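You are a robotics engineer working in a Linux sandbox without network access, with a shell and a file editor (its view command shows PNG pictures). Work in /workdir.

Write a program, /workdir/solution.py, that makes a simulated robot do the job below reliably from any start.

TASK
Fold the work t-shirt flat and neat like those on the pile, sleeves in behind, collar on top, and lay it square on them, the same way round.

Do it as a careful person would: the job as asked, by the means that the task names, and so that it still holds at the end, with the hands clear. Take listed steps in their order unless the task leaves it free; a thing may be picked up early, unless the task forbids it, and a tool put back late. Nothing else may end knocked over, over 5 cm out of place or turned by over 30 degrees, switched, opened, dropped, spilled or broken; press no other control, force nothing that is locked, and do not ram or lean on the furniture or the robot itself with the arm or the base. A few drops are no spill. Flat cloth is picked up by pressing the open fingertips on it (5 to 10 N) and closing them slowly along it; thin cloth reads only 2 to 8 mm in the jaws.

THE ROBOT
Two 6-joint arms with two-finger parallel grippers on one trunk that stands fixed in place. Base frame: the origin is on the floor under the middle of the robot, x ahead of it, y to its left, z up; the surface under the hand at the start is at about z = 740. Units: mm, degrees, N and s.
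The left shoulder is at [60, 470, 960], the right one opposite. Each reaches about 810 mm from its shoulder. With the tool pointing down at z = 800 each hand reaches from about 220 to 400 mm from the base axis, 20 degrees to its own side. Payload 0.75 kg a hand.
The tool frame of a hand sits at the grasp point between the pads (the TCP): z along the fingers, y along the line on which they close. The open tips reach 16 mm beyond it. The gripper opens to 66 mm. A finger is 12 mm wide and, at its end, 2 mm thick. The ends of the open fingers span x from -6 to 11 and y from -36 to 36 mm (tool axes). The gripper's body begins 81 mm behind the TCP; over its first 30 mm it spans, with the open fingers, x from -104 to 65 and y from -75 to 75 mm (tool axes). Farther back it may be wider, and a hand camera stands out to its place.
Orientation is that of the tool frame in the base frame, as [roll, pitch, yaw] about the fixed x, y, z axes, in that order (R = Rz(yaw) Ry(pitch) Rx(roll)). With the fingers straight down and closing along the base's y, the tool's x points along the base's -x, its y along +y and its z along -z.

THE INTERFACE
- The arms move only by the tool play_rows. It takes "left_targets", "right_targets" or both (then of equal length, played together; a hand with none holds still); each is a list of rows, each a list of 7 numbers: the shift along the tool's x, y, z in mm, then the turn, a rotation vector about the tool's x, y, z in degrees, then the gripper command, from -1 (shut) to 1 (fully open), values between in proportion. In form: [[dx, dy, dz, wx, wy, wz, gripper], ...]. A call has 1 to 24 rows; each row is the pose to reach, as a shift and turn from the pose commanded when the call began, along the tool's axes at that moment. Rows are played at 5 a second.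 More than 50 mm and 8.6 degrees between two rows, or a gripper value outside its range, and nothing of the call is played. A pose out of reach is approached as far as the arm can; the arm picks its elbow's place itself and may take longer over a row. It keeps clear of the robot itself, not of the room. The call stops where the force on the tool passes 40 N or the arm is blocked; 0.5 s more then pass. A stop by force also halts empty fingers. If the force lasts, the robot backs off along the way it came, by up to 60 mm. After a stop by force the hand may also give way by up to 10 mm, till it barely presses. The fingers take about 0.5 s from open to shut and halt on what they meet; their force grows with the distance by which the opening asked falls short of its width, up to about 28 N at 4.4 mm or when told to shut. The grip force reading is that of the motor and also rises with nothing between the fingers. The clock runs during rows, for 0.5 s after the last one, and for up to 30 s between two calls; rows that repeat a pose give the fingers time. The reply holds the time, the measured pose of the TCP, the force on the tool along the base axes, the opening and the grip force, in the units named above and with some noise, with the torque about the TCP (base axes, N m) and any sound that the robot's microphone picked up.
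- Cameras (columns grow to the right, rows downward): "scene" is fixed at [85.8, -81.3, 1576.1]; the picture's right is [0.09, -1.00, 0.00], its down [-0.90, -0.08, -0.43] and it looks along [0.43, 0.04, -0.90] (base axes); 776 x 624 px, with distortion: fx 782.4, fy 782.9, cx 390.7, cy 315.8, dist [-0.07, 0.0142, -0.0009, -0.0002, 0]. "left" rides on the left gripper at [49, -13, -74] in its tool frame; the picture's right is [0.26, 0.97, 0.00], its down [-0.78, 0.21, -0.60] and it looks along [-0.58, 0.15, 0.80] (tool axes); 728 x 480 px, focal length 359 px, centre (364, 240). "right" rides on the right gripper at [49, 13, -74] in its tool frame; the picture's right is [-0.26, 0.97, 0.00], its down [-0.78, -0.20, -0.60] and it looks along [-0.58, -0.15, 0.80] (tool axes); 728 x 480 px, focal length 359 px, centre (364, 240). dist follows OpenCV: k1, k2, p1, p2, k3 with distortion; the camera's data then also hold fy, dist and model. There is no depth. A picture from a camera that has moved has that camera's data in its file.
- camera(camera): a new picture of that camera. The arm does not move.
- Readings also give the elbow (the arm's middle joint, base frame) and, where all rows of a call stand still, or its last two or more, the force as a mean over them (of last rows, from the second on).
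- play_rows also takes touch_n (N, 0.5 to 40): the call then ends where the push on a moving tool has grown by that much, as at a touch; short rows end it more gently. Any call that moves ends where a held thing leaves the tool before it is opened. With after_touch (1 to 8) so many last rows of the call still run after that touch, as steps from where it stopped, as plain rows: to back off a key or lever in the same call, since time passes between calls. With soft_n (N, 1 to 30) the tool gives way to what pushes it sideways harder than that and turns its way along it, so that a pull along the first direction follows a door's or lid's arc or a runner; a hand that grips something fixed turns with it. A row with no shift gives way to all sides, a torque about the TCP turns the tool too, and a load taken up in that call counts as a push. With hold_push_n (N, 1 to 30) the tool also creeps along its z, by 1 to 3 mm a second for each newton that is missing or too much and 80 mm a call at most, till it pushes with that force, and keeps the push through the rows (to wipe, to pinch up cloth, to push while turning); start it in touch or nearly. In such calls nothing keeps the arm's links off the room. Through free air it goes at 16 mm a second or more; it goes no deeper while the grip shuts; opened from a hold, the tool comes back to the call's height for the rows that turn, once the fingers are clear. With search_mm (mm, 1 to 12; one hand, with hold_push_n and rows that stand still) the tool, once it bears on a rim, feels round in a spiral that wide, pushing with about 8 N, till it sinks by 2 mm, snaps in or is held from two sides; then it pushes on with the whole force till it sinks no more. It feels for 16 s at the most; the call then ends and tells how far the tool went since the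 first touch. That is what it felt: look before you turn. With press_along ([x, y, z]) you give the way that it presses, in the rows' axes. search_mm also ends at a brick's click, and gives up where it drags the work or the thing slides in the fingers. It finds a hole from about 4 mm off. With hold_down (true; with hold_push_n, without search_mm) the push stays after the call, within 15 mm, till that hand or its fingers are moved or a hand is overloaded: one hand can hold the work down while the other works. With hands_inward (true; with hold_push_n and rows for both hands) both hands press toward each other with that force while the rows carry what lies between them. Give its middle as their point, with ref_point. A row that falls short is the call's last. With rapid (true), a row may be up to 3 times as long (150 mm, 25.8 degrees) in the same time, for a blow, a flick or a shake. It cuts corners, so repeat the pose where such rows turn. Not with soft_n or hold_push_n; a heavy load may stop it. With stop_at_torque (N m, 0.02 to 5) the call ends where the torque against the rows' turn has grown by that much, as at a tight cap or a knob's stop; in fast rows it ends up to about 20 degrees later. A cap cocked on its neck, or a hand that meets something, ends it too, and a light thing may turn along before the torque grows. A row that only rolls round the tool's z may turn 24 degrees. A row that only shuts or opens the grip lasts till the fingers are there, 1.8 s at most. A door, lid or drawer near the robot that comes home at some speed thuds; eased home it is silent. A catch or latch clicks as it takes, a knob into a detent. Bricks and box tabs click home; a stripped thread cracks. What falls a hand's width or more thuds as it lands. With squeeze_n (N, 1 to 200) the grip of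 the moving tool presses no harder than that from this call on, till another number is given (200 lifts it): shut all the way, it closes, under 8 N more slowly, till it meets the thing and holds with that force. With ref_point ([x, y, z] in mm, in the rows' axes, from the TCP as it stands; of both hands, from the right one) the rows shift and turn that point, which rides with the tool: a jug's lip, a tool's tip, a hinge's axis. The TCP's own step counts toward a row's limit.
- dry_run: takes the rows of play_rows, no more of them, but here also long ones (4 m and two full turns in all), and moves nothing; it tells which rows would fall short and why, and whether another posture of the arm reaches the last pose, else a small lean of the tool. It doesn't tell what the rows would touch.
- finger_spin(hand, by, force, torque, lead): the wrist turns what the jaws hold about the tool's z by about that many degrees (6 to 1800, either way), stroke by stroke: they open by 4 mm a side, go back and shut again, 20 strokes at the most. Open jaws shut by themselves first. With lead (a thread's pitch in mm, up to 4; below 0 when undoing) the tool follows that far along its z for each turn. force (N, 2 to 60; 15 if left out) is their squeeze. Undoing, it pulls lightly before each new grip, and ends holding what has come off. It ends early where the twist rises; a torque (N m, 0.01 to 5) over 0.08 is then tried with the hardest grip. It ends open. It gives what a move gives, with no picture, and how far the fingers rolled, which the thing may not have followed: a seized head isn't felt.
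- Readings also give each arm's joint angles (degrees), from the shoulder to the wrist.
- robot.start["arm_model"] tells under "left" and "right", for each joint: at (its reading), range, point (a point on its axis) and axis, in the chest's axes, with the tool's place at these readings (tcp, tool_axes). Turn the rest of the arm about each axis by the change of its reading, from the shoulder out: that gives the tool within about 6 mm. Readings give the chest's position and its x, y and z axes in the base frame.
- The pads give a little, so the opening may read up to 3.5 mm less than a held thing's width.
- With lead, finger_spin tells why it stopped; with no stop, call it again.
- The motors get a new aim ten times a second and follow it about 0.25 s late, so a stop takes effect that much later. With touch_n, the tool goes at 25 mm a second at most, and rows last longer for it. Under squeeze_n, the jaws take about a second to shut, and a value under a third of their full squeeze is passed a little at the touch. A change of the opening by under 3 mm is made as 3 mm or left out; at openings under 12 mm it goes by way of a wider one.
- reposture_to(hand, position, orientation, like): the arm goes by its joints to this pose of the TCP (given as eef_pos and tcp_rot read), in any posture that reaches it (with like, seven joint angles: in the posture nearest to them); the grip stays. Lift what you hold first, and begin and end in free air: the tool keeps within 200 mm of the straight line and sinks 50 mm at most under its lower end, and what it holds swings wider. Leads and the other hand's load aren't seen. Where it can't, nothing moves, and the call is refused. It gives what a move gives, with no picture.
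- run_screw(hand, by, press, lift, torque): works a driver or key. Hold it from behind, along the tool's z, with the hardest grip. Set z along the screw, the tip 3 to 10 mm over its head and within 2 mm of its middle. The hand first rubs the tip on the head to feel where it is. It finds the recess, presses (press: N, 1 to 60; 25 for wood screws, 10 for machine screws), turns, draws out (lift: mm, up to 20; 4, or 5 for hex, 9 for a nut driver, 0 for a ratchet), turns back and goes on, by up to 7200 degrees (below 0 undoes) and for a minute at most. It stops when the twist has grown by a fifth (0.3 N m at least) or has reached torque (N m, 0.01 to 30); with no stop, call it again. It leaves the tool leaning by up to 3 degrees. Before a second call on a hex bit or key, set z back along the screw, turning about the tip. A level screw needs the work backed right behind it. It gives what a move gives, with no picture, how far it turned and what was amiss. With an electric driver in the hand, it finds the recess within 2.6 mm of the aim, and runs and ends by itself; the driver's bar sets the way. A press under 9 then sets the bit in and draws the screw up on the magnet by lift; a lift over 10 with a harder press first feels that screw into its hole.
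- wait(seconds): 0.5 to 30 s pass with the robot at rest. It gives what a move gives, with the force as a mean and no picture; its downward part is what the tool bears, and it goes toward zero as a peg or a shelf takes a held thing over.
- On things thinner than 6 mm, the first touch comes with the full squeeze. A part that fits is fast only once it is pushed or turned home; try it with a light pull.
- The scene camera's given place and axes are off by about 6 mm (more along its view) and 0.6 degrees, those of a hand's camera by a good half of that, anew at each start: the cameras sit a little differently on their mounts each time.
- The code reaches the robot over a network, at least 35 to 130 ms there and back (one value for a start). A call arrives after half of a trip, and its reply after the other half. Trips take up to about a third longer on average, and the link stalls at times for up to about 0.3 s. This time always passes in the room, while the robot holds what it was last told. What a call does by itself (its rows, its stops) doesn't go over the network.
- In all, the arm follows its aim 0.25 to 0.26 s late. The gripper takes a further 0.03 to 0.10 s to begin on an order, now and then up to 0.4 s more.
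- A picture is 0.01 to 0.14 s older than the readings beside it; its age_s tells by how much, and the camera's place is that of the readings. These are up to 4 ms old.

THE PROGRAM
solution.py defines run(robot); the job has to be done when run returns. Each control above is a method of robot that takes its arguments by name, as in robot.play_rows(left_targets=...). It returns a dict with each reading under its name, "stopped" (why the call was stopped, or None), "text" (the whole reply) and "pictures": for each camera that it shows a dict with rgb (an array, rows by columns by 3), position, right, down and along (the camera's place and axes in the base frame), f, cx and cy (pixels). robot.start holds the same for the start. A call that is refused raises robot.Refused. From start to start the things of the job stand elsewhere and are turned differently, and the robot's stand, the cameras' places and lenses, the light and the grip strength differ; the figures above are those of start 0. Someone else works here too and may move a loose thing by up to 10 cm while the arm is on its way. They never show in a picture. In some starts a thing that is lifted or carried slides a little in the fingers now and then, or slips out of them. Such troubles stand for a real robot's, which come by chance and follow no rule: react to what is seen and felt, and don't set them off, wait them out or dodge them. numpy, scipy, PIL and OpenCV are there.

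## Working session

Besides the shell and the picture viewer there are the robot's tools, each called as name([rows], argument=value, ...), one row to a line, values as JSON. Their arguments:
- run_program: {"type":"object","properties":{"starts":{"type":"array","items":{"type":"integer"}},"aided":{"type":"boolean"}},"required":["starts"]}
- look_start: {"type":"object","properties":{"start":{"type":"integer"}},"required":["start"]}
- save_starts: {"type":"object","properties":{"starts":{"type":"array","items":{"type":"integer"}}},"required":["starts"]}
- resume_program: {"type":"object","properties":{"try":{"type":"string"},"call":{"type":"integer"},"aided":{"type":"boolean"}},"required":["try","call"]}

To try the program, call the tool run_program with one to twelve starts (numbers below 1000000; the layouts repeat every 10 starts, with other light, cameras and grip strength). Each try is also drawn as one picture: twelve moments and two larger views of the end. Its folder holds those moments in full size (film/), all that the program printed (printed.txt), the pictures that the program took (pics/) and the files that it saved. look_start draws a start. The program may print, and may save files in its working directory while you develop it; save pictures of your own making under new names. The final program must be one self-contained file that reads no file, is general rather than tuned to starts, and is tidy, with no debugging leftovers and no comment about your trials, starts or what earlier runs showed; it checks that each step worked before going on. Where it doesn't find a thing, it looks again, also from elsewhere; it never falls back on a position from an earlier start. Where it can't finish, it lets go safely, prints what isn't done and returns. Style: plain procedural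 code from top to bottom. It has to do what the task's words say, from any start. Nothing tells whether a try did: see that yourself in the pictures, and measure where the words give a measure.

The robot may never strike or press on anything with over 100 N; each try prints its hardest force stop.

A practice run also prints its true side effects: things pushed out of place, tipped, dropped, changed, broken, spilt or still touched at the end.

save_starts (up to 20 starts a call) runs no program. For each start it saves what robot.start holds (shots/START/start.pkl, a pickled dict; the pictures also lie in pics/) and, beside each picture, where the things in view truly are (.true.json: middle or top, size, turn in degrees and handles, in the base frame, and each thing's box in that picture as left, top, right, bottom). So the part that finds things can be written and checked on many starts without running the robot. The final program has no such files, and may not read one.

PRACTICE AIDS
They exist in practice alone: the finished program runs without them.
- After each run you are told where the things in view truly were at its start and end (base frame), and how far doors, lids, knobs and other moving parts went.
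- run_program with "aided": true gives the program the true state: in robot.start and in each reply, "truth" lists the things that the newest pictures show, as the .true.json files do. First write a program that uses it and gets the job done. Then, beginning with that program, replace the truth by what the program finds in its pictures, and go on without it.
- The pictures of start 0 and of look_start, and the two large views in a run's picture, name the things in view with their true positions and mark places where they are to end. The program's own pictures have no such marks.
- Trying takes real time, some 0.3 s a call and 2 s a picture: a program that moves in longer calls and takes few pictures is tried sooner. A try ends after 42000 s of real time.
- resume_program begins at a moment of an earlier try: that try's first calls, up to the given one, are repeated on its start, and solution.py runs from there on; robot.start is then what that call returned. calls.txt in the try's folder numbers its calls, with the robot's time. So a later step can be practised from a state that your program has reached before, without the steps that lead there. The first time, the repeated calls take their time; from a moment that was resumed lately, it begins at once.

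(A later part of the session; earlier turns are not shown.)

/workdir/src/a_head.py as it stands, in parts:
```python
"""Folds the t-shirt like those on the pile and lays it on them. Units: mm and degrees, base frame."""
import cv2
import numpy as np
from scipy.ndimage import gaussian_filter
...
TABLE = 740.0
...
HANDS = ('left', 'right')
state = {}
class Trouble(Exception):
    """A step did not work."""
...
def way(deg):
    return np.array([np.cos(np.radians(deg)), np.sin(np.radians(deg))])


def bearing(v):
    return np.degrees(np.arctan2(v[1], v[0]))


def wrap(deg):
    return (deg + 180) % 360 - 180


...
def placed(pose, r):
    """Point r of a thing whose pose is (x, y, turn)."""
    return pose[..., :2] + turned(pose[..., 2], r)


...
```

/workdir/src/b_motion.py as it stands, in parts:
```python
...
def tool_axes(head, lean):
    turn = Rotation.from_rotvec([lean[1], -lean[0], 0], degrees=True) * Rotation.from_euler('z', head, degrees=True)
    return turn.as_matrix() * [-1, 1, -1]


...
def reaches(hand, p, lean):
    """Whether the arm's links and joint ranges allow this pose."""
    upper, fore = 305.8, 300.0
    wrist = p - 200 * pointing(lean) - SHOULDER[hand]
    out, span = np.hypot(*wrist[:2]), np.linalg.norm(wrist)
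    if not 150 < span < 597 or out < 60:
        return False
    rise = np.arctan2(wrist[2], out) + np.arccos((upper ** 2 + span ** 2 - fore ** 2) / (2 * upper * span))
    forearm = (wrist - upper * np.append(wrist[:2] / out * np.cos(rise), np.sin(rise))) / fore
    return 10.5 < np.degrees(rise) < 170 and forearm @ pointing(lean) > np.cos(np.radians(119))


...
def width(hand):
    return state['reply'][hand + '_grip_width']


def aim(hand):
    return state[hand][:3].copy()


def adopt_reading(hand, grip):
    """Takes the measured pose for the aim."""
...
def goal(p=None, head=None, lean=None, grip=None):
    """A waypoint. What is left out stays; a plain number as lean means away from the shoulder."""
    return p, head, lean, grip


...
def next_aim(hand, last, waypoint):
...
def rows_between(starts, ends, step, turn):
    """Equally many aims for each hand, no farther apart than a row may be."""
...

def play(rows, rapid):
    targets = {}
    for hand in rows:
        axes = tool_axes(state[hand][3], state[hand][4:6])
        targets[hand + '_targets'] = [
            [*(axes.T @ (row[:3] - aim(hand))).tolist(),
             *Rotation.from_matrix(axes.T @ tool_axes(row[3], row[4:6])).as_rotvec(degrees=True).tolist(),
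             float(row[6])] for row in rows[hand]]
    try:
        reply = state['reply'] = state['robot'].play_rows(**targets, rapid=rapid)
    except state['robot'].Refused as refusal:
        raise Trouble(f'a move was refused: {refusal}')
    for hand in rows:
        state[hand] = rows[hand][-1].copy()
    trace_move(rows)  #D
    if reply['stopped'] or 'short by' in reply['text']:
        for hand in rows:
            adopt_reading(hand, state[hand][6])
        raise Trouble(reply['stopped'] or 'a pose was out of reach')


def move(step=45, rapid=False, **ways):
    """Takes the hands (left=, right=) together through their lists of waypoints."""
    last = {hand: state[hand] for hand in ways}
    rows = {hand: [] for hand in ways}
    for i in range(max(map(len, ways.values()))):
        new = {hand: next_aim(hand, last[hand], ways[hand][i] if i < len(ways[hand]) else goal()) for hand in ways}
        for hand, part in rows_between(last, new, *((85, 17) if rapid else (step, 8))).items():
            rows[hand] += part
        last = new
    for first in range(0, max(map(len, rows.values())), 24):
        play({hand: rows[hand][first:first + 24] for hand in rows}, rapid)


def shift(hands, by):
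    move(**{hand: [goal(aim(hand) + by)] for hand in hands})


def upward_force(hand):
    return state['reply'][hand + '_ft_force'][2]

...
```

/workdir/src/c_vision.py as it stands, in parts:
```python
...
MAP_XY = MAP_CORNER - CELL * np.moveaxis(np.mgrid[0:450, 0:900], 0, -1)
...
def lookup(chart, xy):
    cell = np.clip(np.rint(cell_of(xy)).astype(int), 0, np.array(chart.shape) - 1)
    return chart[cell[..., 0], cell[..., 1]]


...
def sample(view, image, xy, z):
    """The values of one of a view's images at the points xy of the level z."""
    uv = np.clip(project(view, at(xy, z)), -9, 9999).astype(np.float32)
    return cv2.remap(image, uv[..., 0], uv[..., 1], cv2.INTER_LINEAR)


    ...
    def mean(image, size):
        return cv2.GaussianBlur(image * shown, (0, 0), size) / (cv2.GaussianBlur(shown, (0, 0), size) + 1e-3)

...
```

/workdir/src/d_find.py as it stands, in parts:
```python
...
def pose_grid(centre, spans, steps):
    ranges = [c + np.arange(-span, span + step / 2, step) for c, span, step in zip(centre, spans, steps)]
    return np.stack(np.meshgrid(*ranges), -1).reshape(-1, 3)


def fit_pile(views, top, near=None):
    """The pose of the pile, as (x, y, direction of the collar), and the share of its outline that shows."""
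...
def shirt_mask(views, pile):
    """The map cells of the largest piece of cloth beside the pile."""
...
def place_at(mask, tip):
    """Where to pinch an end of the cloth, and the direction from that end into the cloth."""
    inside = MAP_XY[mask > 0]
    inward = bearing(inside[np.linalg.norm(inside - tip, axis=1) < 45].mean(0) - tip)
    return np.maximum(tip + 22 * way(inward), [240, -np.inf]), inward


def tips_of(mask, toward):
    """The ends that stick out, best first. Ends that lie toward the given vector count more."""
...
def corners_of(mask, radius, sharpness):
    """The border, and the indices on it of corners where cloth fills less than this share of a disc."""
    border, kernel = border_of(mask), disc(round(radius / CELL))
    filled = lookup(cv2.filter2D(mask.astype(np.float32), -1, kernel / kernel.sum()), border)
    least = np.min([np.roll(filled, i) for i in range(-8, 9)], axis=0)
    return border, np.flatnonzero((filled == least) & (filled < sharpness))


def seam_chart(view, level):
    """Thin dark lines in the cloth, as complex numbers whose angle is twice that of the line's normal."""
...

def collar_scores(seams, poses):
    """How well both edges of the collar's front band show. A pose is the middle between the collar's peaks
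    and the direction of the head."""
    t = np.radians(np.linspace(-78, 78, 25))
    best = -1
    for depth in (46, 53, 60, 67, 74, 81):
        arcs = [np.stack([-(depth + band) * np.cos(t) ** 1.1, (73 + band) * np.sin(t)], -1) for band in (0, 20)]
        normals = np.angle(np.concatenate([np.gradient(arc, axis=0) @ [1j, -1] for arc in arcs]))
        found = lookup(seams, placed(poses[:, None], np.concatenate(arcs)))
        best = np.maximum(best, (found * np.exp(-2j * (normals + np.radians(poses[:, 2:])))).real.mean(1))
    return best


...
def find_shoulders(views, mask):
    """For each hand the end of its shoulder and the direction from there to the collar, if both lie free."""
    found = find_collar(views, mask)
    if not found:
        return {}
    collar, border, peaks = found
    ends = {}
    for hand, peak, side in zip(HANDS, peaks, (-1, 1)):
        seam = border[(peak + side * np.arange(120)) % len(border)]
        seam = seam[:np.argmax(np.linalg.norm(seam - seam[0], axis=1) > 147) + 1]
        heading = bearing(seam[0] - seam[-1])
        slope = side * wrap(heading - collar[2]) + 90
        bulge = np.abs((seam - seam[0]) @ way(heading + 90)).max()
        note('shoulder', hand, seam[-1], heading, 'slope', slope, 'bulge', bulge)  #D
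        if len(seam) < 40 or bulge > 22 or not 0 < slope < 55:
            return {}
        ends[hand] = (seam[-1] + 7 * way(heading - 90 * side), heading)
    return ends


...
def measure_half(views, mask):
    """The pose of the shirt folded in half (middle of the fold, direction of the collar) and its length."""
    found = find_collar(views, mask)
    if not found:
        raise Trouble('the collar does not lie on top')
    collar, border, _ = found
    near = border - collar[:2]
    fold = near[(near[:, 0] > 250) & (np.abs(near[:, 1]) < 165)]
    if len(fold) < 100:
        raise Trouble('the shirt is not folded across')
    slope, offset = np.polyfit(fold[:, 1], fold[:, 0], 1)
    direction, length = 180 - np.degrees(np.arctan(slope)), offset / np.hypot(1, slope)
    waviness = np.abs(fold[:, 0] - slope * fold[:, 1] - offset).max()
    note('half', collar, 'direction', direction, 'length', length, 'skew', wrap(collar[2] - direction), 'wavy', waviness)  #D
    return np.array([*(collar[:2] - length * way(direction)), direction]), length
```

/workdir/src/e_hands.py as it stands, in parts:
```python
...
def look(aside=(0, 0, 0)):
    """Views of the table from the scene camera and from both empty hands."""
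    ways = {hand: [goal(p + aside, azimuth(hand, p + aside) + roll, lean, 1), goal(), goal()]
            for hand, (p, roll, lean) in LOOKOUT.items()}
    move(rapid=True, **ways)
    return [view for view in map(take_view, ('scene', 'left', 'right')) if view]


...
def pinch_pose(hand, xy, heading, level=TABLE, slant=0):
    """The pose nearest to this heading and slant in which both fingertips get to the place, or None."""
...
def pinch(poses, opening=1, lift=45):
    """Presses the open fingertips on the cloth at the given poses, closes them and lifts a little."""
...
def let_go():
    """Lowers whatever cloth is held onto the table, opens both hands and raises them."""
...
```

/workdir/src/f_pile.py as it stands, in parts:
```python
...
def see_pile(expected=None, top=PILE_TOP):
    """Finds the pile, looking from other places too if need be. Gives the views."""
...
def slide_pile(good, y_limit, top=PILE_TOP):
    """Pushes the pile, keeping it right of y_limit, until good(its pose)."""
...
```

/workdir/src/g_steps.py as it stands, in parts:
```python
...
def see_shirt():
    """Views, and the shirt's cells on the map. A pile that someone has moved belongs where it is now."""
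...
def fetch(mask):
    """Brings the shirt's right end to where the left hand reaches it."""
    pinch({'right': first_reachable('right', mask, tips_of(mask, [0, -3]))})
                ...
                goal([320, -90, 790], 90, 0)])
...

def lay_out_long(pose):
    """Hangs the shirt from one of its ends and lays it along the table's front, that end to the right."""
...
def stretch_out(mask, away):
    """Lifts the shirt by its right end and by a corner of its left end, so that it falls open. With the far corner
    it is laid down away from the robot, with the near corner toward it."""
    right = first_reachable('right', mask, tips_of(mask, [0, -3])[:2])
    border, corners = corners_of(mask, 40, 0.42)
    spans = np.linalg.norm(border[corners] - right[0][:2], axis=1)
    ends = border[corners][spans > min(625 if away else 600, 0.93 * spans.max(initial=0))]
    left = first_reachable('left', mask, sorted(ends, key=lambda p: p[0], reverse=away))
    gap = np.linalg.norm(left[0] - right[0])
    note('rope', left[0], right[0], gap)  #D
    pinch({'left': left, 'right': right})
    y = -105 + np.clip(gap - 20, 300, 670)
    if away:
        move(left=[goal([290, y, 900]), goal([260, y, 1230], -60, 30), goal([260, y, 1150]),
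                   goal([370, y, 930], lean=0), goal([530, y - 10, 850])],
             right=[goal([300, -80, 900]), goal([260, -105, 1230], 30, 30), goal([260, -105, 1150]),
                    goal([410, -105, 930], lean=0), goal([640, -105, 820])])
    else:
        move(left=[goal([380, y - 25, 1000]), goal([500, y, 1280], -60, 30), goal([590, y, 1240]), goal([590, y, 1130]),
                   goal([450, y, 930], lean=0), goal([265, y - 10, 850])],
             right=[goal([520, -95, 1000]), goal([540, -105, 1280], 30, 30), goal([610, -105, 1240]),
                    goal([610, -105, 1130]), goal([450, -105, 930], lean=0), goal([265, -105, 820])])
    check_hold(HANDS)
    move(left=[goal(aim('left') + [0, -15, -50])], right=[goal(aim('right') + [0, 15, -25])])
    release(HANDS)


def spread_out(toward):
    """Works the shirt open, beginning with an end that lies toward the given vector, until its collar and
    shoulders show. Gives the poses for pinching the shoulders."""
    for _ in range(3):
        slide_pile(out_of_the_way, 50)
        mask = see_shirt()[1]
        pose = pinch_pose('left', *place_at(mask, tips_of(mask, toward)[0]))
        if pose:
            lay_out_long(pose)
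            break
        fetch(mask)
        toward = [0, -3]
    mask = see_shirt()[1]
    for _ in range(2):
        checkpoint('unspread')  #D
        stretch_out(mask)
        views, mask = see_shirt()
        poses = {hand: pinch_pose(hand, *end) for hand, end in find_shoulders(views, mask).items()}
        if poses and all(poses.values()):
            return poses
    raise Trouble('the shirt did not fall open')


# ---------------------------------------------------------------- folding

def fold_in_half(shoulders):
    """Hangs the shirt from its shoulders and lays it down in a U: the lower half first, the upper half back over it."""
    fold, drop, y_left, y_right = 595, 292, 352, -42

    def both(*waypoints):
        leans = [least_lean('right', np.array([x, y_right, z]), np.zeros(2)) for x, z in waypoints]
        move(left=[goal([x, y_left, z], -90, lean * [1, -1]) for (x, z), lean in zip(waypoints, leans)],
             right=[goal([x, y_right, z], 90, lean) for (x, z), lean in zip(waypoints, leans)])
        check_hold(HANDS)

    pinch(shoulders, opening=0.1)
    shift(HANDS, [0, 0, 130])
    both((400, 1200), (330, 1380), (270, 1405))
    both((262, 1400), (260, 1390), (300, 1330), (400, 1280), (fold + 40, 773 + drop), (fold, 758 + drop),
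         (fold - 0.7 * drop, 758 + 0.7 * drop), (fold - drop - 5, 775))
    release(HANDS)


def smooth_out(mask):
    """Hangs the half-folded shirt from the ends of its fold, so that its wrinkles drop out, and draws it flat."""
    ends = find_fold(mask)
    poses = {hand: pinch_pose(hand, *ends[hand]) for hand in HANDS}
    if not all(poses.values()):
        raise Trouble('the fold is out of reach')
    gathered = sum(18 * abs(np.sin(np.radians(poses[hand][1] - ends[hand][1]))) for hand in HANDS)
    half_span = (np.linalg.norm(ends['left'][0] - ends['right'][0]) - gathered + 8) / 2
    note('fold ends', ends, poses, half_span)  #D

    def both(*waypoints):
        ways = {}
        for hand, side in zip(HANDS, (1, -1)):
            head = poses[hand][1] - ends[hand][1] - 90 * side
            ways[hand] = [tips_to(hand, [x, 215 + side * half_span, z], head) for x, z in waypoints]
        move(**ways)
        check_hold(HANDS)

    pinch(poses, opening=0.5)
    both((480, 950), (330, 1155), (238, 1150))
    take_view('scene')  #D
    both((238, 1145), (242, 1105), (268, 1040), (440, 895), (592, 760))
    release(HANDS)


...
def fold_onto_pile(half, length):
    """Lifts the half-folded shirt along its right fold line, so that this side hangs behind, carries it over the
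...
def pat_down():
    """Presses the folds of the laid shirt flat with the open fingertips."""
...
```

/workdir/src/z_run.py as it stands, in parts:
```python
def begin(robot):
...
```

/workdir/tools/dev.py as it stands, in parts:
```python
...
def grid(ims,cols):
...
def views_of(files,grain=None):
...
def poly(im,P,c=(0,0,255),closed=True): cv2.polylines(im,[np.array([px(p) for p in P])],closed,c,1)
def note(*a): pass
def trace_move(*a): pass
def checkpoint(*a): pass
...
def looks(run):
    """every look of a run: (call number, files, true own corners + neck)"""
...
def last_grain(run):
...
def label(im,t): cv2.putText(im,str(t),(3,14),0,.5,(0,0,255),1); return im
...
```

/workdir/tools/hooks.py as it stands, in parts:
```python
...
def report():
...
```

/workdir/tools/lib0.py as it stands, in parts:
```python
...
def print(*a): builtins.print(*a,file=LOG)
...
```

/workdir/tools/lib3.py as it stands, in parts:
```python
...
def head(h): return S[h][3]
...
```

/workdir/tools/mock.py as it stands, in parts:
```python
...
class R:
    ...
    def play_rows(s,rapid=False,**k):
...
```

View /workdir/pics/m.png

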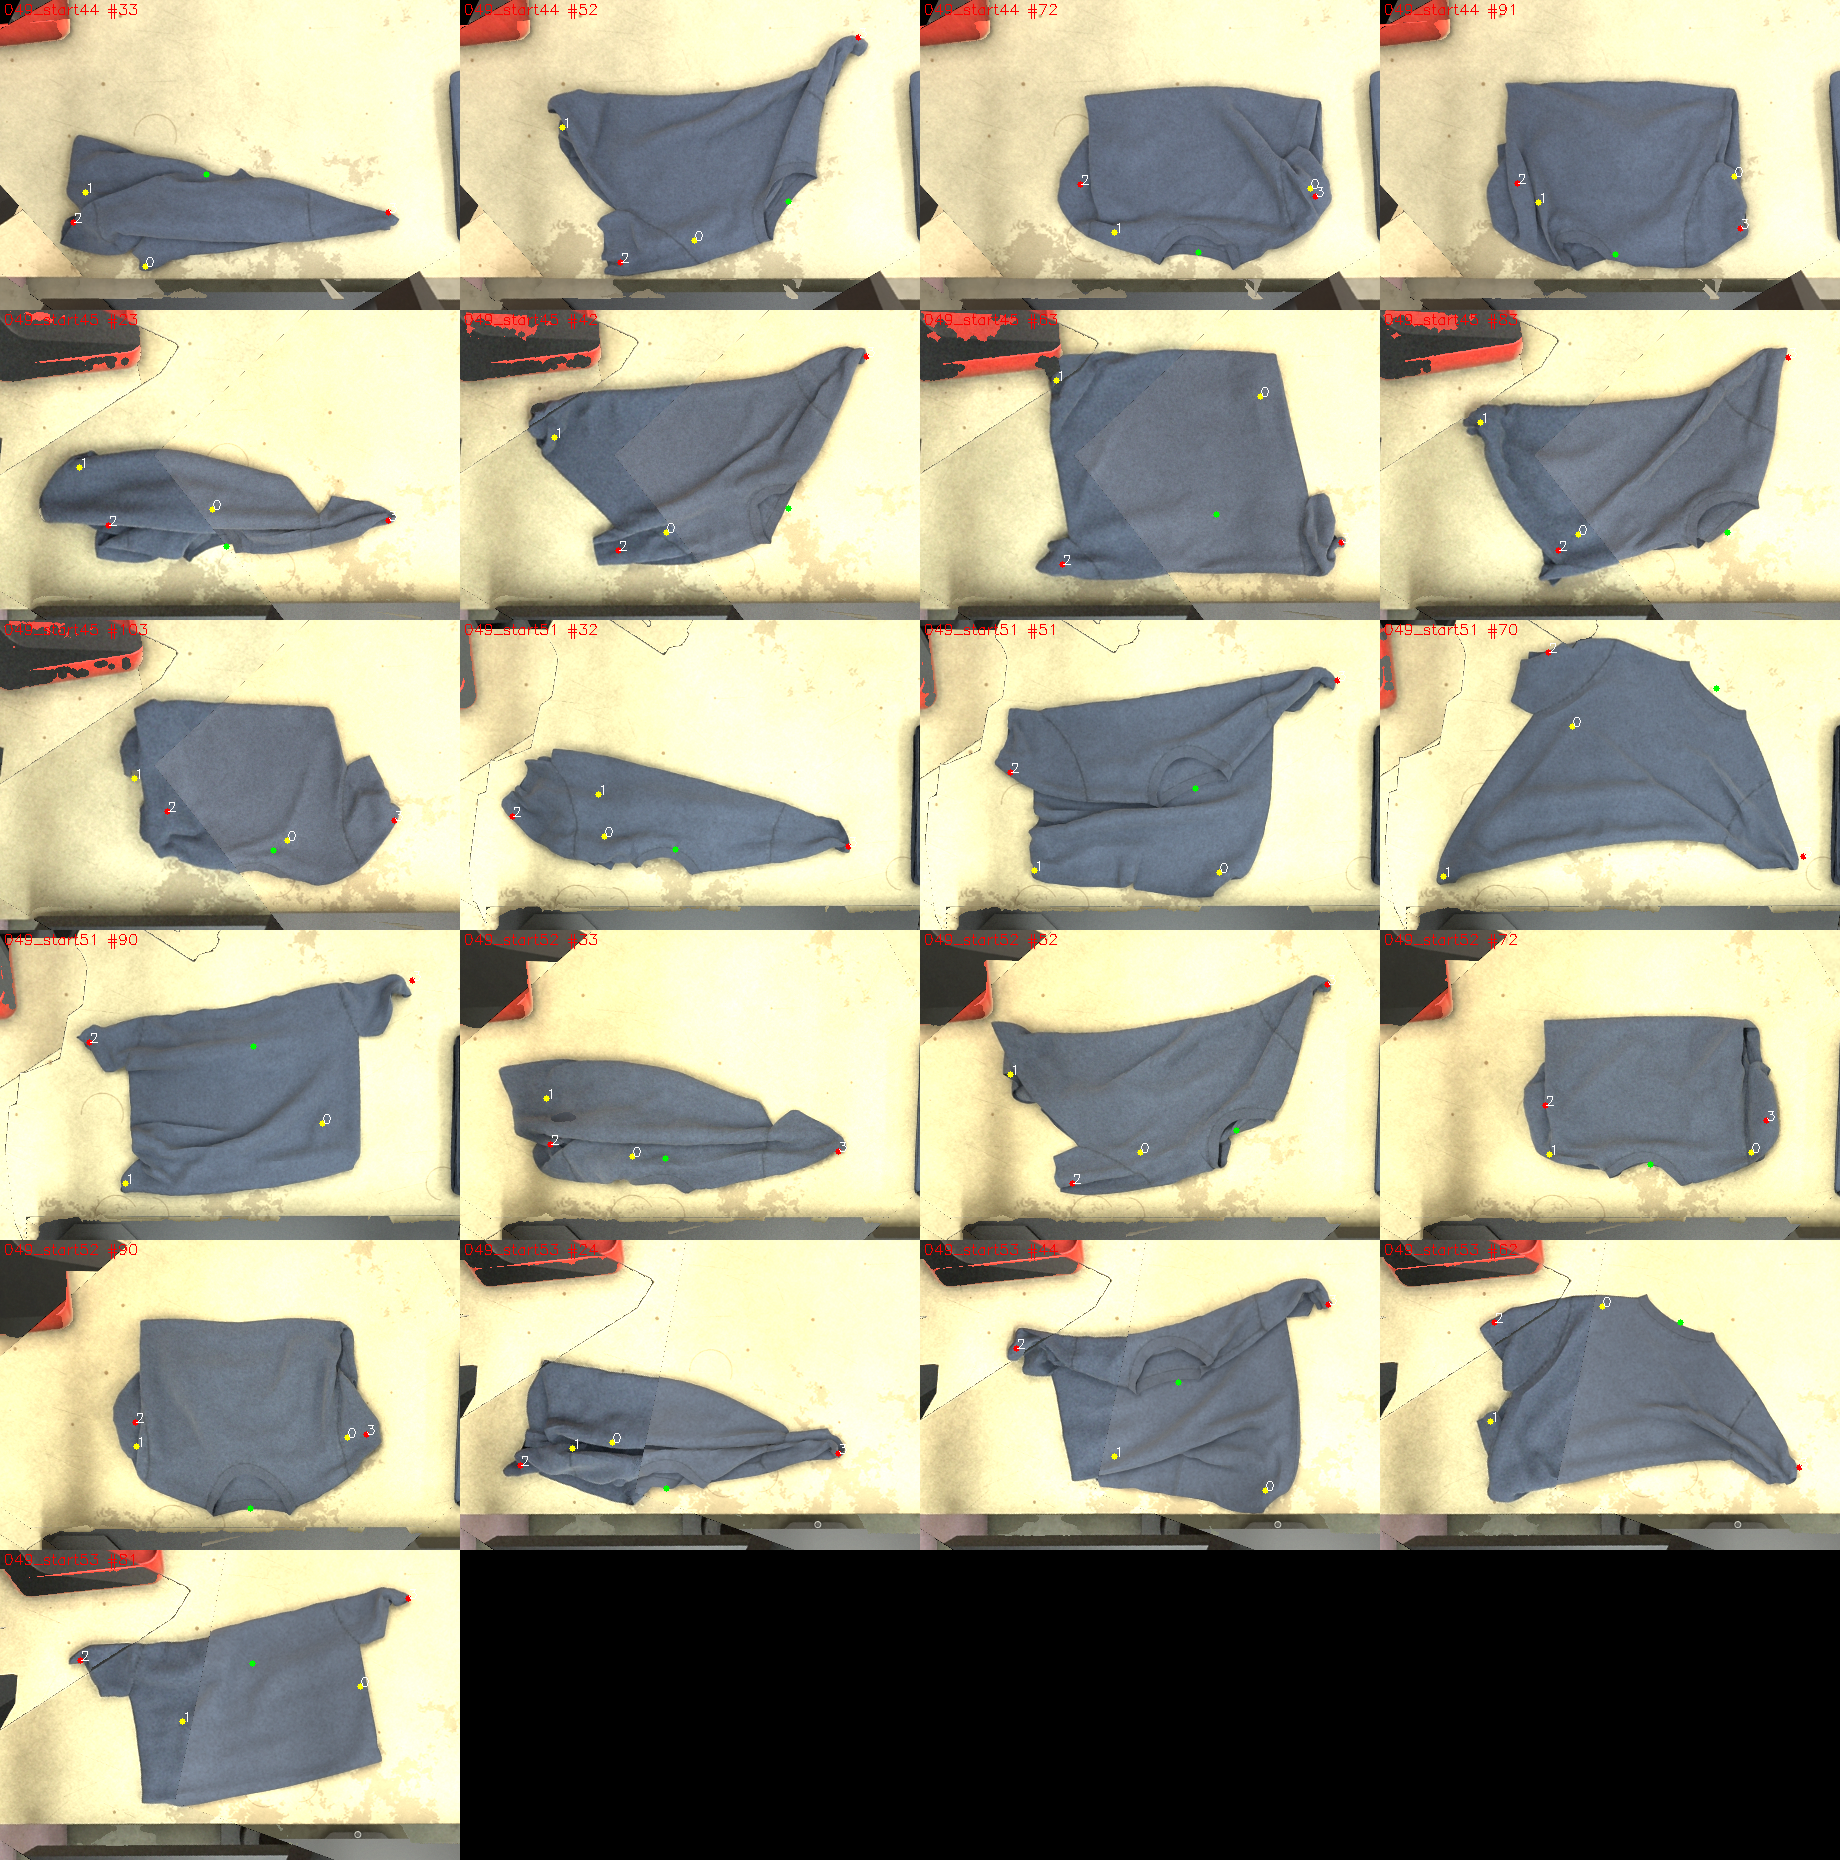

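```bash
cd /workdir && for r in 045_start3{0,1,2,3,5,6,7,9} 046_start36 047_start37 049_start{44,45,52}; do echo "$r $(grep -E "^ #.* (l|r) \[ ?270 +(352|-42) 1405" runs/$r/log.txt | sed 's/.*err/err/' | tr '\n' ' ')"; grep -B12 -A3 "^shoulder left" runs/$r/log.txt | grep -E "TRUE shirt|^shoulder left" | tail -2 | cut -c1-120;  grep -A12 -E "^ #.* r \[ ?270 +-42 1405" runs/$r/log.txt | grep "TRUE shirt" | cut -c1-120; done
```

```text
045_start30 
  TRUE shirt [[318, 250, 742], [482, 526, 756], [265, 383, 743], [659, -100, 755]] [323, 24, 742] 0.49 789.0
shoulder left [230. 212.] -82.2 slope 40.93 bulge 4.07
045_start31 
  TRUE shirt [[319, 192, 741], [539, 499, 742], [238, 333, 741], [609, -124, 769]] [353, -15, 742] 0.55 792.0
shoulder left [240. 184.] -74.48 slope 31.56 bulge 4.71
045_start32 
  TRUE shirt [[286, 250, 743], [509, 541, 742], [243, 393, 741], [703, -79, 749]] [348, 47, 742] 0.5 776.0
shoulder left [222. 222.] -75.96 slope 36.35 bulge 6.79
045_start33 
  TRUE shirt [[304, 258, 742], [519, 522, 742], [231, 382, 741], [673, -106, 761]] [348, 34, 742] 0.51 806.0
shoulder left [230. 220.] -72.78 slope 31.46 bulge 5.78
045_start35 
  TRUE shirt [[288, 229, 741], [520, 494, 741], [244, 388, 745], [655, -120, 764]] [363, 32, 742] 0.49 798.0
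shoulder left [250. 208.] -74.27 slope 36.79 bulge 4.04
045_start36 
  TRUE shirt [[309, 231, 741], [503, 504, 749], [251, 384, 741], [653, -119, 764]] [355, 36, 742] 0.49 787.0
shoulder left [266. 214.] -73.52 slope 29.62 bulge 3.97
045_start37 
  TRUE shirt [[314, 249, 741], [545, 531, 742], [240, 380, 741], [658, -110, 762]] [355, 34, 742] 0.51 793.0
shoulder left [244. 214.] -72.05 slope 34.57 bulge 5.17
045_start39 
  TRUE shirt [[297, 287, 742], [538, 514, 765], [237, 389, 741], [669, -101, 758]] [341, 37, 742] 0.56 795.0
shoulder left [244. 228.] -74.27 slope 24.46 bulge 4.53
046_start36 err [ 1  9 -2] F [ 0 -1 -4] w 2.2 24.9 err [  1   7 -10] F [1 2 1] w 1.9 24.9 
  TRUE shirt [[309, 231, 741], [503, 504, 749], [251, 384, 741], [653, -119, 764]] [355, 36, 742] 0.49 787.0 corners [[6
shoulder left [266. 214.] -73.52 slope 29.62 bulge 3.75
  TRUE shirt [[289, -15, 741], [302, 379, 742], [372, 420, 753], [340, -97, 755]] [286, 156, 752] 0.44 786.0 corners [[5
047_start37 err [-2  2  0] F [-1 -2 -5] w 3.1 32.4 err [ 0  1 -4] F [3 5 5] w 2.7 32.8 
  TRUE shirt [[314, 249, 741], [545, 531, 742], [240, 380, 741], [658, -110, 762]] [355, 34, 742] 0.51 793.0 corners [[6
shoulder left [244. 214.] -72.05 slope 34.57 bulge 5.17
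  TRUE shirt [[302, -27, 742], [301, 397, 750], [351, 385, 768], [335, -67, 752]] [269, 160, 742] 0.44 785.0 corners [[5
049_start44 err [ 1  8 -4] F [-1  0 -4] w 1.9 25.8 err [ 0  2 -8] F [ 1  2 -1] w 4.4 25.2 
  TRUE shirt [[281, 233, 741], [506, 497, 749], [236, 381, 741], [686, -96, 755]] [358, 44, 742] 0.45 807.0 corners [[68
shoulder left [236. 216.] -71.08 slope 35.89 bulge 3.95
  TRUE shirt [[383, -79, 741], [297, 311, 742], [392, 380, 758], [369, -90, 745]] [256, 144, 742] 0.45 799.0 corners [[5
049_start45 err [ 2  9 -4] F [ 0 -2 -5] w 3.5 25.7 err [ 3  7 -9] F [0 2 1] w 2.6 4.5 
  TRUE shirt [[311, 303, 747], [535, 501, 742], [279, 343, 741], [666, -115, 766]] [315, 6, 743] 0.49 802.0 corners [[66
shoulder left [264. 210.] -81.43 slope 25.12 bulge 12.57
  TRUE shirt [[319, 126, 741], [444, 431, 747], [378, 366, 741], [359, -89, 742]] [301, 154, 742] 0.44 795.0 corners [[5
049_start52 err [ 2  6 -1] F [ 1 -1 -4] w 2.7 7.4 err [  1   4 -10] F [ 0  0 -4] w 2.3 31.2 
  TRUE shirt [[315, 261, 741], [472, 520, 760], [254, 395, 741], [652, -114, 766]] [359, 68, 742] 0.47 790.0 corners [[6
shoulder left [248. 234.] -73.52 slope 27.3 bulge 5.59
  TRUE shirt [[316, -42, 745], [311, 362, 744], [410, 370, 741], [380, -72, 758]] [292, 160, 750] 0.42 799.0 corners [[5
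```

```bash
cd /workdir && cat > /tmp/b.py <<'EOF'
exec(open('/workdir/tools/dev.py').read())
ims=[]
for run in ('049_start45','049_start53'):
    g=last_grain(run); n,F,t=looks(run)[1]; V=views_of(F,g)
    for z in (800,830,860):
        acc=[]
        for v in (V[0],V[1],V[3]):
            im=cv2.imread(v['file']).astype(np.float32); red=(im[...,2]>1.8*im[...,1]).astype(np.float32)
            acc.append(sample(v,red*np.clip(im[...,2]/np.median(im[...,2][red>0] if red.any() else 1)*.7,0,1),MAP_XY,z)[:250,:330])
        im=(np.dstack(acc)*255).astype(np.uint8).copy()
        for x in (600,700): poly(im,[(x,900),(x,200)],(255,255,255),False)
        for y in (400,500): poly(im,[(500,y),(1000,y)],(255,255,255),False)
        ims.append(label(im,z))
grid(ims,3)
EOF
python3 /tmp/b.py
```

```text
(no output)
```

View /workdir/pics/m.png

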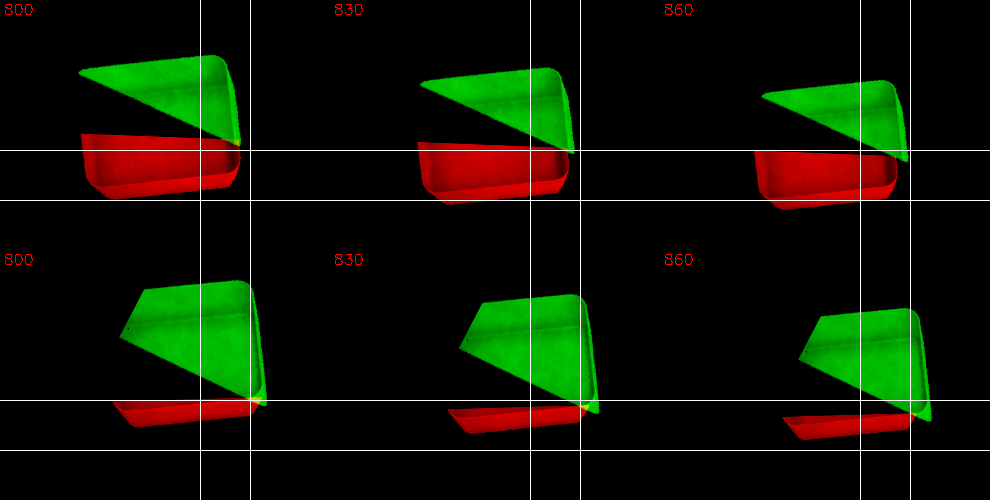

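```bash
cd /workdir
python3 - <<'EOF'
s=open('src/a_head.py').read()
s=s.replace('import cv2\n','import re\n\nimport cv2\n')
open('src/a_head.py','w').write(s)
s=open('src/b_motion.py').read()
a=s.index('def play('); b=s.index('def shift(')
s=s[:a]+'''def play(rows, rapid):
    """Plays the rows. Gives None, or how many were played where the last of these fell short."""
    targets = {}
    for hand in rows:
        axes = tool_axes(state[hand][3], state[hand][4:6])
        targets[hand + '_targets'] = [
            [*(axes.T @ (row[:3] - aim(hand))).tolist(),
             *Rotation.from_matrix(axes.T @ tool_axes(row[3], row[4:6])).as_rotvec(degrees=True).tolist(),
             float(row[6])] for row in rows[hand]]
    try:
        reply = state['reply'] = state['robot'].play_rows(**targets, rapid=rapid)
    except state['robot'].Refused as refusal:
        raise Trouble(f'a move was refused: {refusal}')
    short = re.search(r'out of reach.*?row (\\d+)', reply['text'])
    for hand in rows:
        state[hand] = rows[hand][int(short[1]) - 1 if short else -1].copy()
    trace_move(rows)  #D
    for hand in rows:
        if reply['stopped'] or f'{hand} hand out of reach' in reply['text']:
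            adopt_reading(hand, state[hand][6])
    if reply['stopped']:
        raise Trouble(reply['stopped'])
    return short and int(short[1])


def move(step=45, rapid=False, **ways):
    """Takes the hands (left=, right=) together through their lists of waypoints. A row that falls short is passed by."""
    limits = (85, 17) if rapid else (step, 8)
    last = {hand: state[hand] for hand in ways}
    rows = {hand: [] for hand in ways}
    for i in range(max(map(len, ways.values()))):
        new = {hand: next_aim(hand, last[hand], ways[hand][i] if i < len(ways[hand]) else goal()) for hand in ways}
        for hand, part in rows_between(last, new, *limits).items():
            rows[hand] += part
        last = new
    misses = 0
    while any(map(len, rows.values())):
        played = play({hand: rows[hand][:24] for hand in rows}, rapid)
        rows = {hand: rows[hand][played or 24:] for hand in rows}
        if played and any(map(len, rows.values())):
            joint = rows_between({hand: state[hand] for hand in rows}, {hand: rows[hand][:2][-1] for hand in rows}, *limits)
            rows = {hand: joint[hand] + rows[hand][2:] for hand in rows}
            misses += 1
        if misses > 5:
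            break
    if any(np.linalg.norm(aim(hand) - last[hand][:3]) > 25 for hand in ways):
        raise Trouble('a pose was out of reach')


'''+s[b:]
s=s.replace("np.radians(119)","np.radians(117)")
open('src/b_motion.py','w').write(s)

s=open('src/d_find.py').read()
a=s.index('def collar_scores'); b=s.index('    collar, border, peaks = found')
s=s[:a]+'''def collar_scores(seams, poses, front):
    """How well the lines of the collar's band show, from the front or from behind. A pose is the middle between
    the collar's peaks and the direction of the head."""
    t = np.radians(np.linspace(-78, 78, 25))
    if front:
        shapes = [[np.stack([-(depth + band) * np.cos(t) ** 1.1, (73 + band) * np.sin(t)], -1) for band in (0, 20)]
                  for depth in (39, 46, 53, 60, 67, 74, 81)]
    else:
        shapes = [[np.stack([-20 - depth * np.cos(t), 50 * t], -1)] for depth in (8, 14, 20, 26)]
    best = -1
    for arcs in shapes:
        normals = np.angle(np.concatenate([np.gradient(arc, axis=0) @ [1j, -1] for arc in arcs]))
        found = lookup(seams, placed(poses[:, None], np.concatenate(arcs)))
        best = np.maximum(best, (found * np.exp(-2j * (normals + np.radians(poses[:, 2:])))).real.mean(1))
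    return best


def find_collar(views, mask, front=True):
    """The collar's pose, the shirt's border and the indices on it of the collar's peaks in their order.
    None unless the collar lies on the border, with this face up."""
    border, corners = corners_of(mask, 20, 0.47)
    pairs = [(a, b) for a in corners for b in corners
             if 125 < np.linalg.norm(border[b] - border[a]) < 175 and (b - a) % len(border) < 130]
    if not pairs:
        return None
    poses = np.array([[*(border[a] + border[b]) / 2, bearing(border[b] - border[a]) - 90] for a, b in pairs])
    near = (poses[:, None] + pose_grid((0, 0, 0), (8, 8, 6), (4, 4, 3))).reshape(-1, 3)
    scores = np.max([collar_scores(seam_chart(view, TABLE + 5), near, front).reshape(len(poses), -1)
                     for view in views], (0, 2))
    if not front:
        scores *= lookup(mask, placed(poses, [-8, 0])) == 0
    note('collar', front, poses[scores.argmax()], scores.max())  #D
    return (poses[scores.argmax()], border, pairs[scores.argmax()]) if scores.max() > 0.24 else None


def find_shoulders(views, mask, front):
    """For each hand the end of its shoulder and the direction from there to the collar, if both lie free."""
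    found = find_collar(views, mask, front)
    if not found or (way(found[0][2])[0] < 0) != front:
        return {}
'''+s[b:]
s=s.replace("zip(HANDS, peaks, (-1, 1))","zip(HANDS if front else HANDS[::-1], peaks, (-1, 1))")
open('src/d_find.py','w').write(s)
EOF
cat > tools/collars.py <<'EOF'
exec(open('/workdir/tools/dev.py').read())
from multiprocessing import Pool
def one(run):
    global note
    g=last_grain(run); out=[]; note=lambda *a: out.append('    '+' '.join(str(round(float(x),2) if isinstance(x,(float,np.floating)) else x) for x in a))
    for n,F,t in looks(run)[2:]:
        if len(F)<4 or n<20: continue
        V=views_of(F,g); out.append(f'{run} #{n} neck {t and t["neck"]}'); m=shirt_mask(V,fit_pile(V,779,state['pile'])[0])
        for front in (True,False): find_shoulders(V,m,front)
    return '\n'.join(out)
print(*Pool(2).map(one,sys.argv[1:]),sep='\n')
EOF
python3 tools/collars.py 049_start{44,45,51,53} 048_start43
```

```text
049_start44 #33 neck [413, 288, 764]
    collar True [ 248.   497.  -198.2] 0.12
    collar False [346.  568.   83.7] 0.27
    shoulder right [450. 416.] 102.53 slope 71.13 bulge 64.43
049_start44 #52 neck [358, 44, 742]
    collar True [ 345.    33.  -125.2] 0.33
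    shoulder left [236. 216.] -71.08 slope 35.89 bulge 3.95
    shoulder right [554. -26.] 173.83 slope 29.01 bulge 6.56
    collar False [ 345.    33.  -125.2] 0.57
049_start44 #72 neck [256, 144, 742]
    collar True [ 229.   148.  -183.8] 0.33
    shoulder left [286. 362.] -110.65 slope 16.88 bulge 5.8
    shoulder right [290. -60.] 116.57 slope 30.33 bulge 6.26
    collar False [ 229.   149.  -183.8] 0.48
049_start44 #91 neck [253, 230, 745]
    collar True [388.  469.   86.4] 0.19
    collar False [388.  469.   86.4] 0.0
049_start45 #23 neck [288, 249, 742]
    collar True [ 264.   428.  -181.5] 0.18
    collar False [ 270.   292.  -172.6] 0.42
049_start45 #42 neck [364, 44, 742]
    collar True [556.  512.   37.2] 0.19
    collar False [556.  512.   37.2] 0.0
049_start45 #63 neck [352, 108, 742]
    collar True [ 319.  -113.   -81.7] 0.22
    collar False [652.  373.   20.3] 0.0
049_start45 #83 neck [315, 6, 743]
    collar True [ 326.     4.  -146.3] 0.34
    shoulder left [264. 210.] -81.43 slope 25.12 bulge 12.57
    shoulder right [510. -86.] 168.23 slope 44.54 bulge 6.85
    collar False [ 269.   148.  -168.6] 0.36
049_start45 #103 neck [301, 154, 742]
    collar True [ 243.   143.  -189.3] 0.2
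    collar False [ 389.   429.  -257.4] 0.35
049_start51 #32 neck [302, 270, 754]
    collar True [ 259.   320.  -183.6] 0.29
    shoulder left [314. 540.] -109.65 slope 16.08 bulge 10.9
    shoulder right [274.  94.] 97.8 slope 11.38 bulge 2.96
    collar False [ 259.   320.  -183.6] 0.4
049_start51 #51 neck [425, 150, 746]
    collar True [316.  474.   88.2] 0.12
    collar False [ 406.   514.  -242.7] 0.13
049_start51 #70 neck [623, 27, 742]
    collar True [655.  386.   49.7] 0.17
    collar False [625.   27.  -40.7] 0.55
    shoulder right [438. -82.] 20.65 slope 28.67 bulge 5.18
    shoulder left [720. 224.] -108.19 slope 22.49 bulge 5.56
049_start51 #90 neck [527, 194, 742]
    collar True [644.  -56.  -10.6] 0.13
    collar False [ 415.   463.  -248.4] 0.1
049_start53 #24 neck [263, 288, 746]
    collar True [ 249.   285.  -166.5] 0.27
    shoulder left [276. 498.] -107.22 slope 30.68 bulge 4.92
    shoulder right [300.  70.] 103.28 slope -0.18 bulge 8.46
    collar False [ 249.   285.  -166.5] 0.52
049_start53 #44 neck [476, 185, 746]
    collar True [572. 357.   0.] 0.21
    collar False [572. 355.   0.] 0.0
049_start53 #62 neck [595, 100, 742]
    collar True [610.  104.  -29.2] 0.16
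    collar False [610.  104.  -29.2] 0.54
    shoulder right [454. -52.] 36.71 slope 24.09 bulge 4.73
    shoulder left [646. 320.] -89.23 slope 29.97 bulge 3.86
049_start53 #81 neck [534, 197, 742]
048_start43 #24 neck [298, 292, 758]
    collar True [460.  355.  -24.5] 0.15
    collar False [460.  355.  -24.5] 0.4
    shoulder right [394. 132.] 78.23 slope -12.73 bulge 7.34
048_start43 #42 neck [467, 218, 746]
    collar True [662.    0.    9.2] 0.23
    collar False [ 609.   -71.  -125.2] 0.0
048_start43 #61 neck [395, 84, 742]
    collar True [ 319.    82.  -141.9] 0.17
    collar False [ 401.   452.  -225.5] 0.09
048_start43 #69 neck [395, 84, 742]
    collar True [ 361.   431.  -240.9] 0.18
    collar False [ 361.   431.  -240.9] 0.16
```

```bash
cd /workdir && python3 - <<'EOF'
s=open('src/d_find.py').read()
s=s.replace("""    if not front:
        scores *= lookup(mask, placed(poses, [-8, 0])) == 0
""","""    scores *= lookup(mask, placed(poses, [-6, 0])) == 0
""")
s=s.replace("""    return (poses[scores.argmax()], border, pairs[scores.argmax()]) if scores.max() > 0.24 else None
""","""    if scores.max() < (0.22 if front else 0.36):
        return None
    return poses[scores.argmax()], border, pairs[scores.argmax()]
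""")
s=s.replace("""    return np.array([*(collar[:2] - length""","""    if not 355 < length < 402 or abs(wrap(collar[2] - direction)) > 8 or waviness > 18:
        raise Trouble('the cross fold is not where it belongs')
    return np.array([*(collar[:2] - length""")
open('src/d_find.py','w').write(s)
s=open('src/g_steps.py').read()
s=s.replace("""goal([500, y, 1280], -60, 30), goal([590, y, 1240]), goal([590, y, 1130]),
                   goal([450, y, 930], lean=0), goal([265, y - 10, 850])],""","""goal([500, y, 1280], -60, 30), goal([545, y, 1240]), goal([545, y, 1220]),
                   goal([350, y, 970], lean=0), goal([250, y - 10, 860])],""")
s=s.replace("""goal([540, -105, 1280], 30, 30), goal([610, -105, 1240]),
                    goal([610, -105, 1130]), goal([450, -105, 930], lean=0), goal([265, -105, 820])])""","""goal([530, -105, 1280], 30, 30), goal([555, -105, 1240]),
                    goal([555, -105, 1220]), goal([370, -105, 970], lean=0), goal([255, -105, 820])])""")
a=s.index('def spread_out'); b=s.index('# ---------------------------------------------------------------- folding')
s=s[:a]+'''def start_afresh(toward):
    """Lays the shirt out long from an end that lies toward the given vector."""
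    for _ in range(4):
        try:
            mask = see_shirt()[1]
            pose = pinch_pose('left', *place_at(mask, tips_of(mask, toward)[0]))
            if pose:
                return lay_out_long(pose)
            fetch(mask)
            toward = [0, -3]
        except Trouble as trouble:
            note('TROUBLE', trouble)  #D
            let_go()
    raise Trouble('the shirt could not be picked up')


def take_shoulders():
    """Stretches the shirt out one way and the other until its shoulders lie free, and pinches their ends."""
    away, mask = True, see_shirt()[1]
    for _ in range(4):
        checkpoint('unspread')  #D
        try:
            stretch_out(mask, away)
            front, away = away, not away
            views, mask = see_shirt()
            poses = {hand: pinch_pose(hand, *end) for hand, end in find_shoulders(views, mask, front).items()}
            if poses and all(poses.values()):
                checkpoint('spread')  #D
                pinch(poses, opening=0.1)
                note('shoulder widths', width('left'), width('right'))  #D
                if max(map(width, HANDS)) > 3.35:
                    raise Trouble('more than a shoulder was pinched')
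                return
        except Trouble as trouble:
            note('TROUBLE', trouble)  #D
            let_go()
            mask = see_shirt()[1]
    raise Trouble('the shirt did not fall open')


'''+s[b:]
s=s.replace("def fold_in_half(shoulders):","def fold_in_half():").replace("    pinch(shoulders, opening=0.1)\n","")
s=s.replace("595, 292, 352","595, 286, 352")
s=s.replace("""(330, 1155), (238, 1150))""","""(330, 1160), (208, 1155))""").replace("both((238, 1145), (242, 1105), (268, 1040), (440, 895), (592, 760))","both((208, 1150), (212, 1135), (592, 760))")
open('src/g_steps.py','w').write(s)
EOF
cat > exp.py <<'EOF'
def run(robot):
    try:
        begin(robot)
        see_pile(); state['home'] = state['pile']
        slide_pile(out_of_the_way, 50)
        toward = [0, 0.2]
        for attempt in range(2):
            try:
                start_afresh(toward)
                take_shoulders()
                fold_in_half()
                views, mask = see_shirt()
                checkpoint('half')
                for again in (True, False):
                    smooth_out(mask)
                    views, mask = see_shirt()
                    if find_collar(views, mask): break
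                checkpoint('smooth')
                half, length = measure_half(views, mask)
                break
            except Trouble as t:
                note('TROUBLE', t); let_go(); toward = [0, -3]
        else:
            return
        slide_pile(within_reach, -45)
        half, length = measure_half(*see_shirt())
        state['half'] = half, length
        checkpoint('ready')
        fold_onto_pile(half, length)
        look(); report()
        checkpoint('laid')
        pat_down()
        for aside in ((0, 0, 0), (30, 120, -60), (60, 0, -100)):
            look(aside); report()
        checkpoint('patted')
        see_pile(state['pile'], 800)
        slide_pile(back_home, 150, 800)
        look(); report()
        checkpoint('end')
    except Exception:
        note(_tb.format_exc())
EOF
python3 tools/mk.py exp.py; python3 - <<'EOF'
s=open('/workdir/tools/t_mock.py').read()
import re
s=re.sub(r"G\['fold_in_half'\]\((.*)\)\n",r"G['pinch'](\1);G['fold_in_half']()\n",s)
open('/workdir/tools/t_mock.py','w').write(s)
EOF
python3 tools/t_mock.py 046_start36 | tail -3
```

```text
 #90 t175.2 r [ 352 -270  884   34    0    0] err [0 0 0] F [0 0 0] w 52.8 20
 #91 t177.5 r [ 426 -353  884   34    0    0] err [0 0 0] F [0 0 0] w 52.8 20
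```

run_program(starts=[46,47,48,49,50,61], aided=true)

```text
start 46: the program ran to its end; ended at 386 s after 250 calls; force stops 0; side effects: none; picture: runs/050_start46/film.png
truly, at the start (base frame, mm): work t-shirt middle [414.0, -26.0, 782.0], its own corners (two of the hem, then the upper outer ends) [[418.0, 37.0, 742.0], [336.0, 22.0, 741.0], [415.0, -99.0, 741.0], [384.0, 124.0, 741.0]], the middle of its top edge [440.0, -36.0, 746.0], 13% lying open; folded work shirt middle [403.0, -433.0, 769.0], turned -98.0 degrees; folded work shirt middle [407.0, -444.0, 749.0], turned -101.0 degrees
truly, at the end (base frame, mm): work t-shirt middle [390.0, 154.0, 752.0], its own corners (two of the hem, then the upper outer ends) [[581.0, -50.0, 742.0], [512.0, 377.0, 742.0], [216.0, 388.0, 757.0], [264.0, -72.0, 762.0]], the middle of its top edge [234.0, 122.0, 742.0], 51% lying open

start 47: the program ran to its end; ended at 352 s after 226 calls; force stops 0; side effects: none; picture: runs/050_start47/film.png
truly, at the start (base frame, mm): work t-shirt middle [376.0, 81.0, 782.0], its own corners (two of the hem, then the upper outer ends) [[364.0, 143.0, 742.0], [289.0, 108.0, 741.0], [395.0, 11.0, 741.0], [310.0, 219.0, 741.0]], the middle of its top edge [404.0, 78.0, 748.0], 13% lying open; folded work shirt middle [405.0, -367.0, 769.0], turned -103.0 degrees; folded work shirt middle [407.0, -373.0, 749.0], turned -105.0 degrees
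truly, at the end (base frame, mm): work t-shirt middle [365.0, 153.0, 754.0], its own corners (two of the hem, then the upper outer ends) [[404.0, 226.0, 751.0], [234.0, 440.0, 756.0], [631.0, 271.0, 749.0], [285.0, -124.0, 767.0]], the middle of its top edge [404.0, 77.0, 751.0], 43% lying open

start 48: the program ran to its end; ended at 318 s after 203 calls; force stops 1, the hardest at 69 N; side effects: ts basin was pushed out of place; ts basin is still touched; ts basin was dropped, not set down; picture: runs/050_start48/film.png
truly, at the start (base frame, mm): work t-shirt middle [394.0, -4.0, 782.0], its own corners (two of the hem, then the upper outer ends) [[388.0, 59.0, 742.0], [310.0, 31.0, 741.0], [407.0, -75.0, 741.0], [340.0, 140.0, 741.0]], the middle of its top edge [421.0, -9.0, 748.0], 13% lying open
truly, at the end (base frame, mm): work t-shirt middle [340.0, 168.0, 756.0], its own corners (two of the hem, then the upper outer ends) [[587.0, 32.0, 742.0], [439.0, 400.0, 742.0], [256.0, 331.0, 760.0], [196.0, -110.0, 762.0]], the middle of its top edge [317.0, 89.0, 742.0], 48% lying open

start 49: the program ran to its end; ended at 307 s after 208 calls; force stops 0; side effects: none; picture: runs/050_start49/film.png
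truly, at the start (base frame, mm): work t-shirt middle [478.0, 14.0, 782.0], its own corners (two of the hem, then the upper outer ends) [[463.0, 76.0, 742.0], [390.0, 38.0, 741.0], [499.0, -55.0, 741.0], [406.0, 150.0, 741.0]], the middle of its top edge [505.0, 12.0, 748.0], 13% lying open
truly, at the end (base frame, mm): work t-shirt middle [439.0, -434.0, 790.0], its own corners (two of the hem, then the upper outer ends) [[536.0, -392.0, 794.0], [536.0, -499.0, 783.0], [475.0, -410.0, 780.0], [475.0, -474.0, 787.0]], the middle of its top edge [638.0, -473.0, 781.0], 32% lying open

start 50: the program ran to its end; ended at 280 s after 174 calls; force stops 0; side effects: ts pile was pushed out of place; picture: runs/050_start50/film.png
truly, at the start (base frame, mm): work t-shirt middle [479.0, -78.0, 782.0], its own corners (two of the hem, then the upper outer ends) [[448.0, -23.0, 742.0], [388.0, -80.0, 741.0], [519.0, -138.0, 741.0], [373.0, 32.0, 741.0]], the middle of its top edge [506.0, -73.0, 748.0], 13% lying open
truly, at the end (base frame, mm): work t-shirt middle [448.0, 197.0, 751.0], its own corners (two of the hem, then the upper outer ends) [[346.0, 7.0, 742.0], [372.0, 410.0, 742.0], [383.0, 444.0, 759.0], [409.0, -62.0, 741.0]], the middle of its top edge [269.0, 173.0, 742.0], 46% lying open; folded work shirt middle [421.0, -303.0, 769.0], turned -153.0 degrees; folded work shirt middle [411.0, -307.0, 749.0], turned -150.0 degrees

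start 61: the program ran to its end; ended at 342 s after 215 calls; force stops 0; side effects: ts pile was pushed out of place; picture: runs/050_start61/film.png
truly, at the start (base frame, mm): work t-shirt middle [374.0, 172.0, 782.0], its own corners (two of the hem, then the upper outer ends) [[331.0, 218.0, 742.0], [286.0, 149.0, 741.0], [427.0, 123.0, 741.0], [245.0, 254.0, 741.0]], the middle of its top edge [399.0, 183.0, 748.0], 13% lying open; folded work shirt middle [399.0, -268.0, 769.0], turned -80.0 degrees; folded work shirt middle [404.0, -267.0, 749.0], turned -83.0 degrees
truly, at the end (base frame, mm): work t-shirt middle [347.0, 128.0, 755.0], its own corners (two of the hem, then the upper outer ends) [[397.0, 208.0, 742.0], [303.0, 502.0, 750.0], [551.0, 217.0, 741.0], [282.0, -95.0, 753.0]], the middle of its top edge [398.0, -82.0, 746.0], 41% lying open
```

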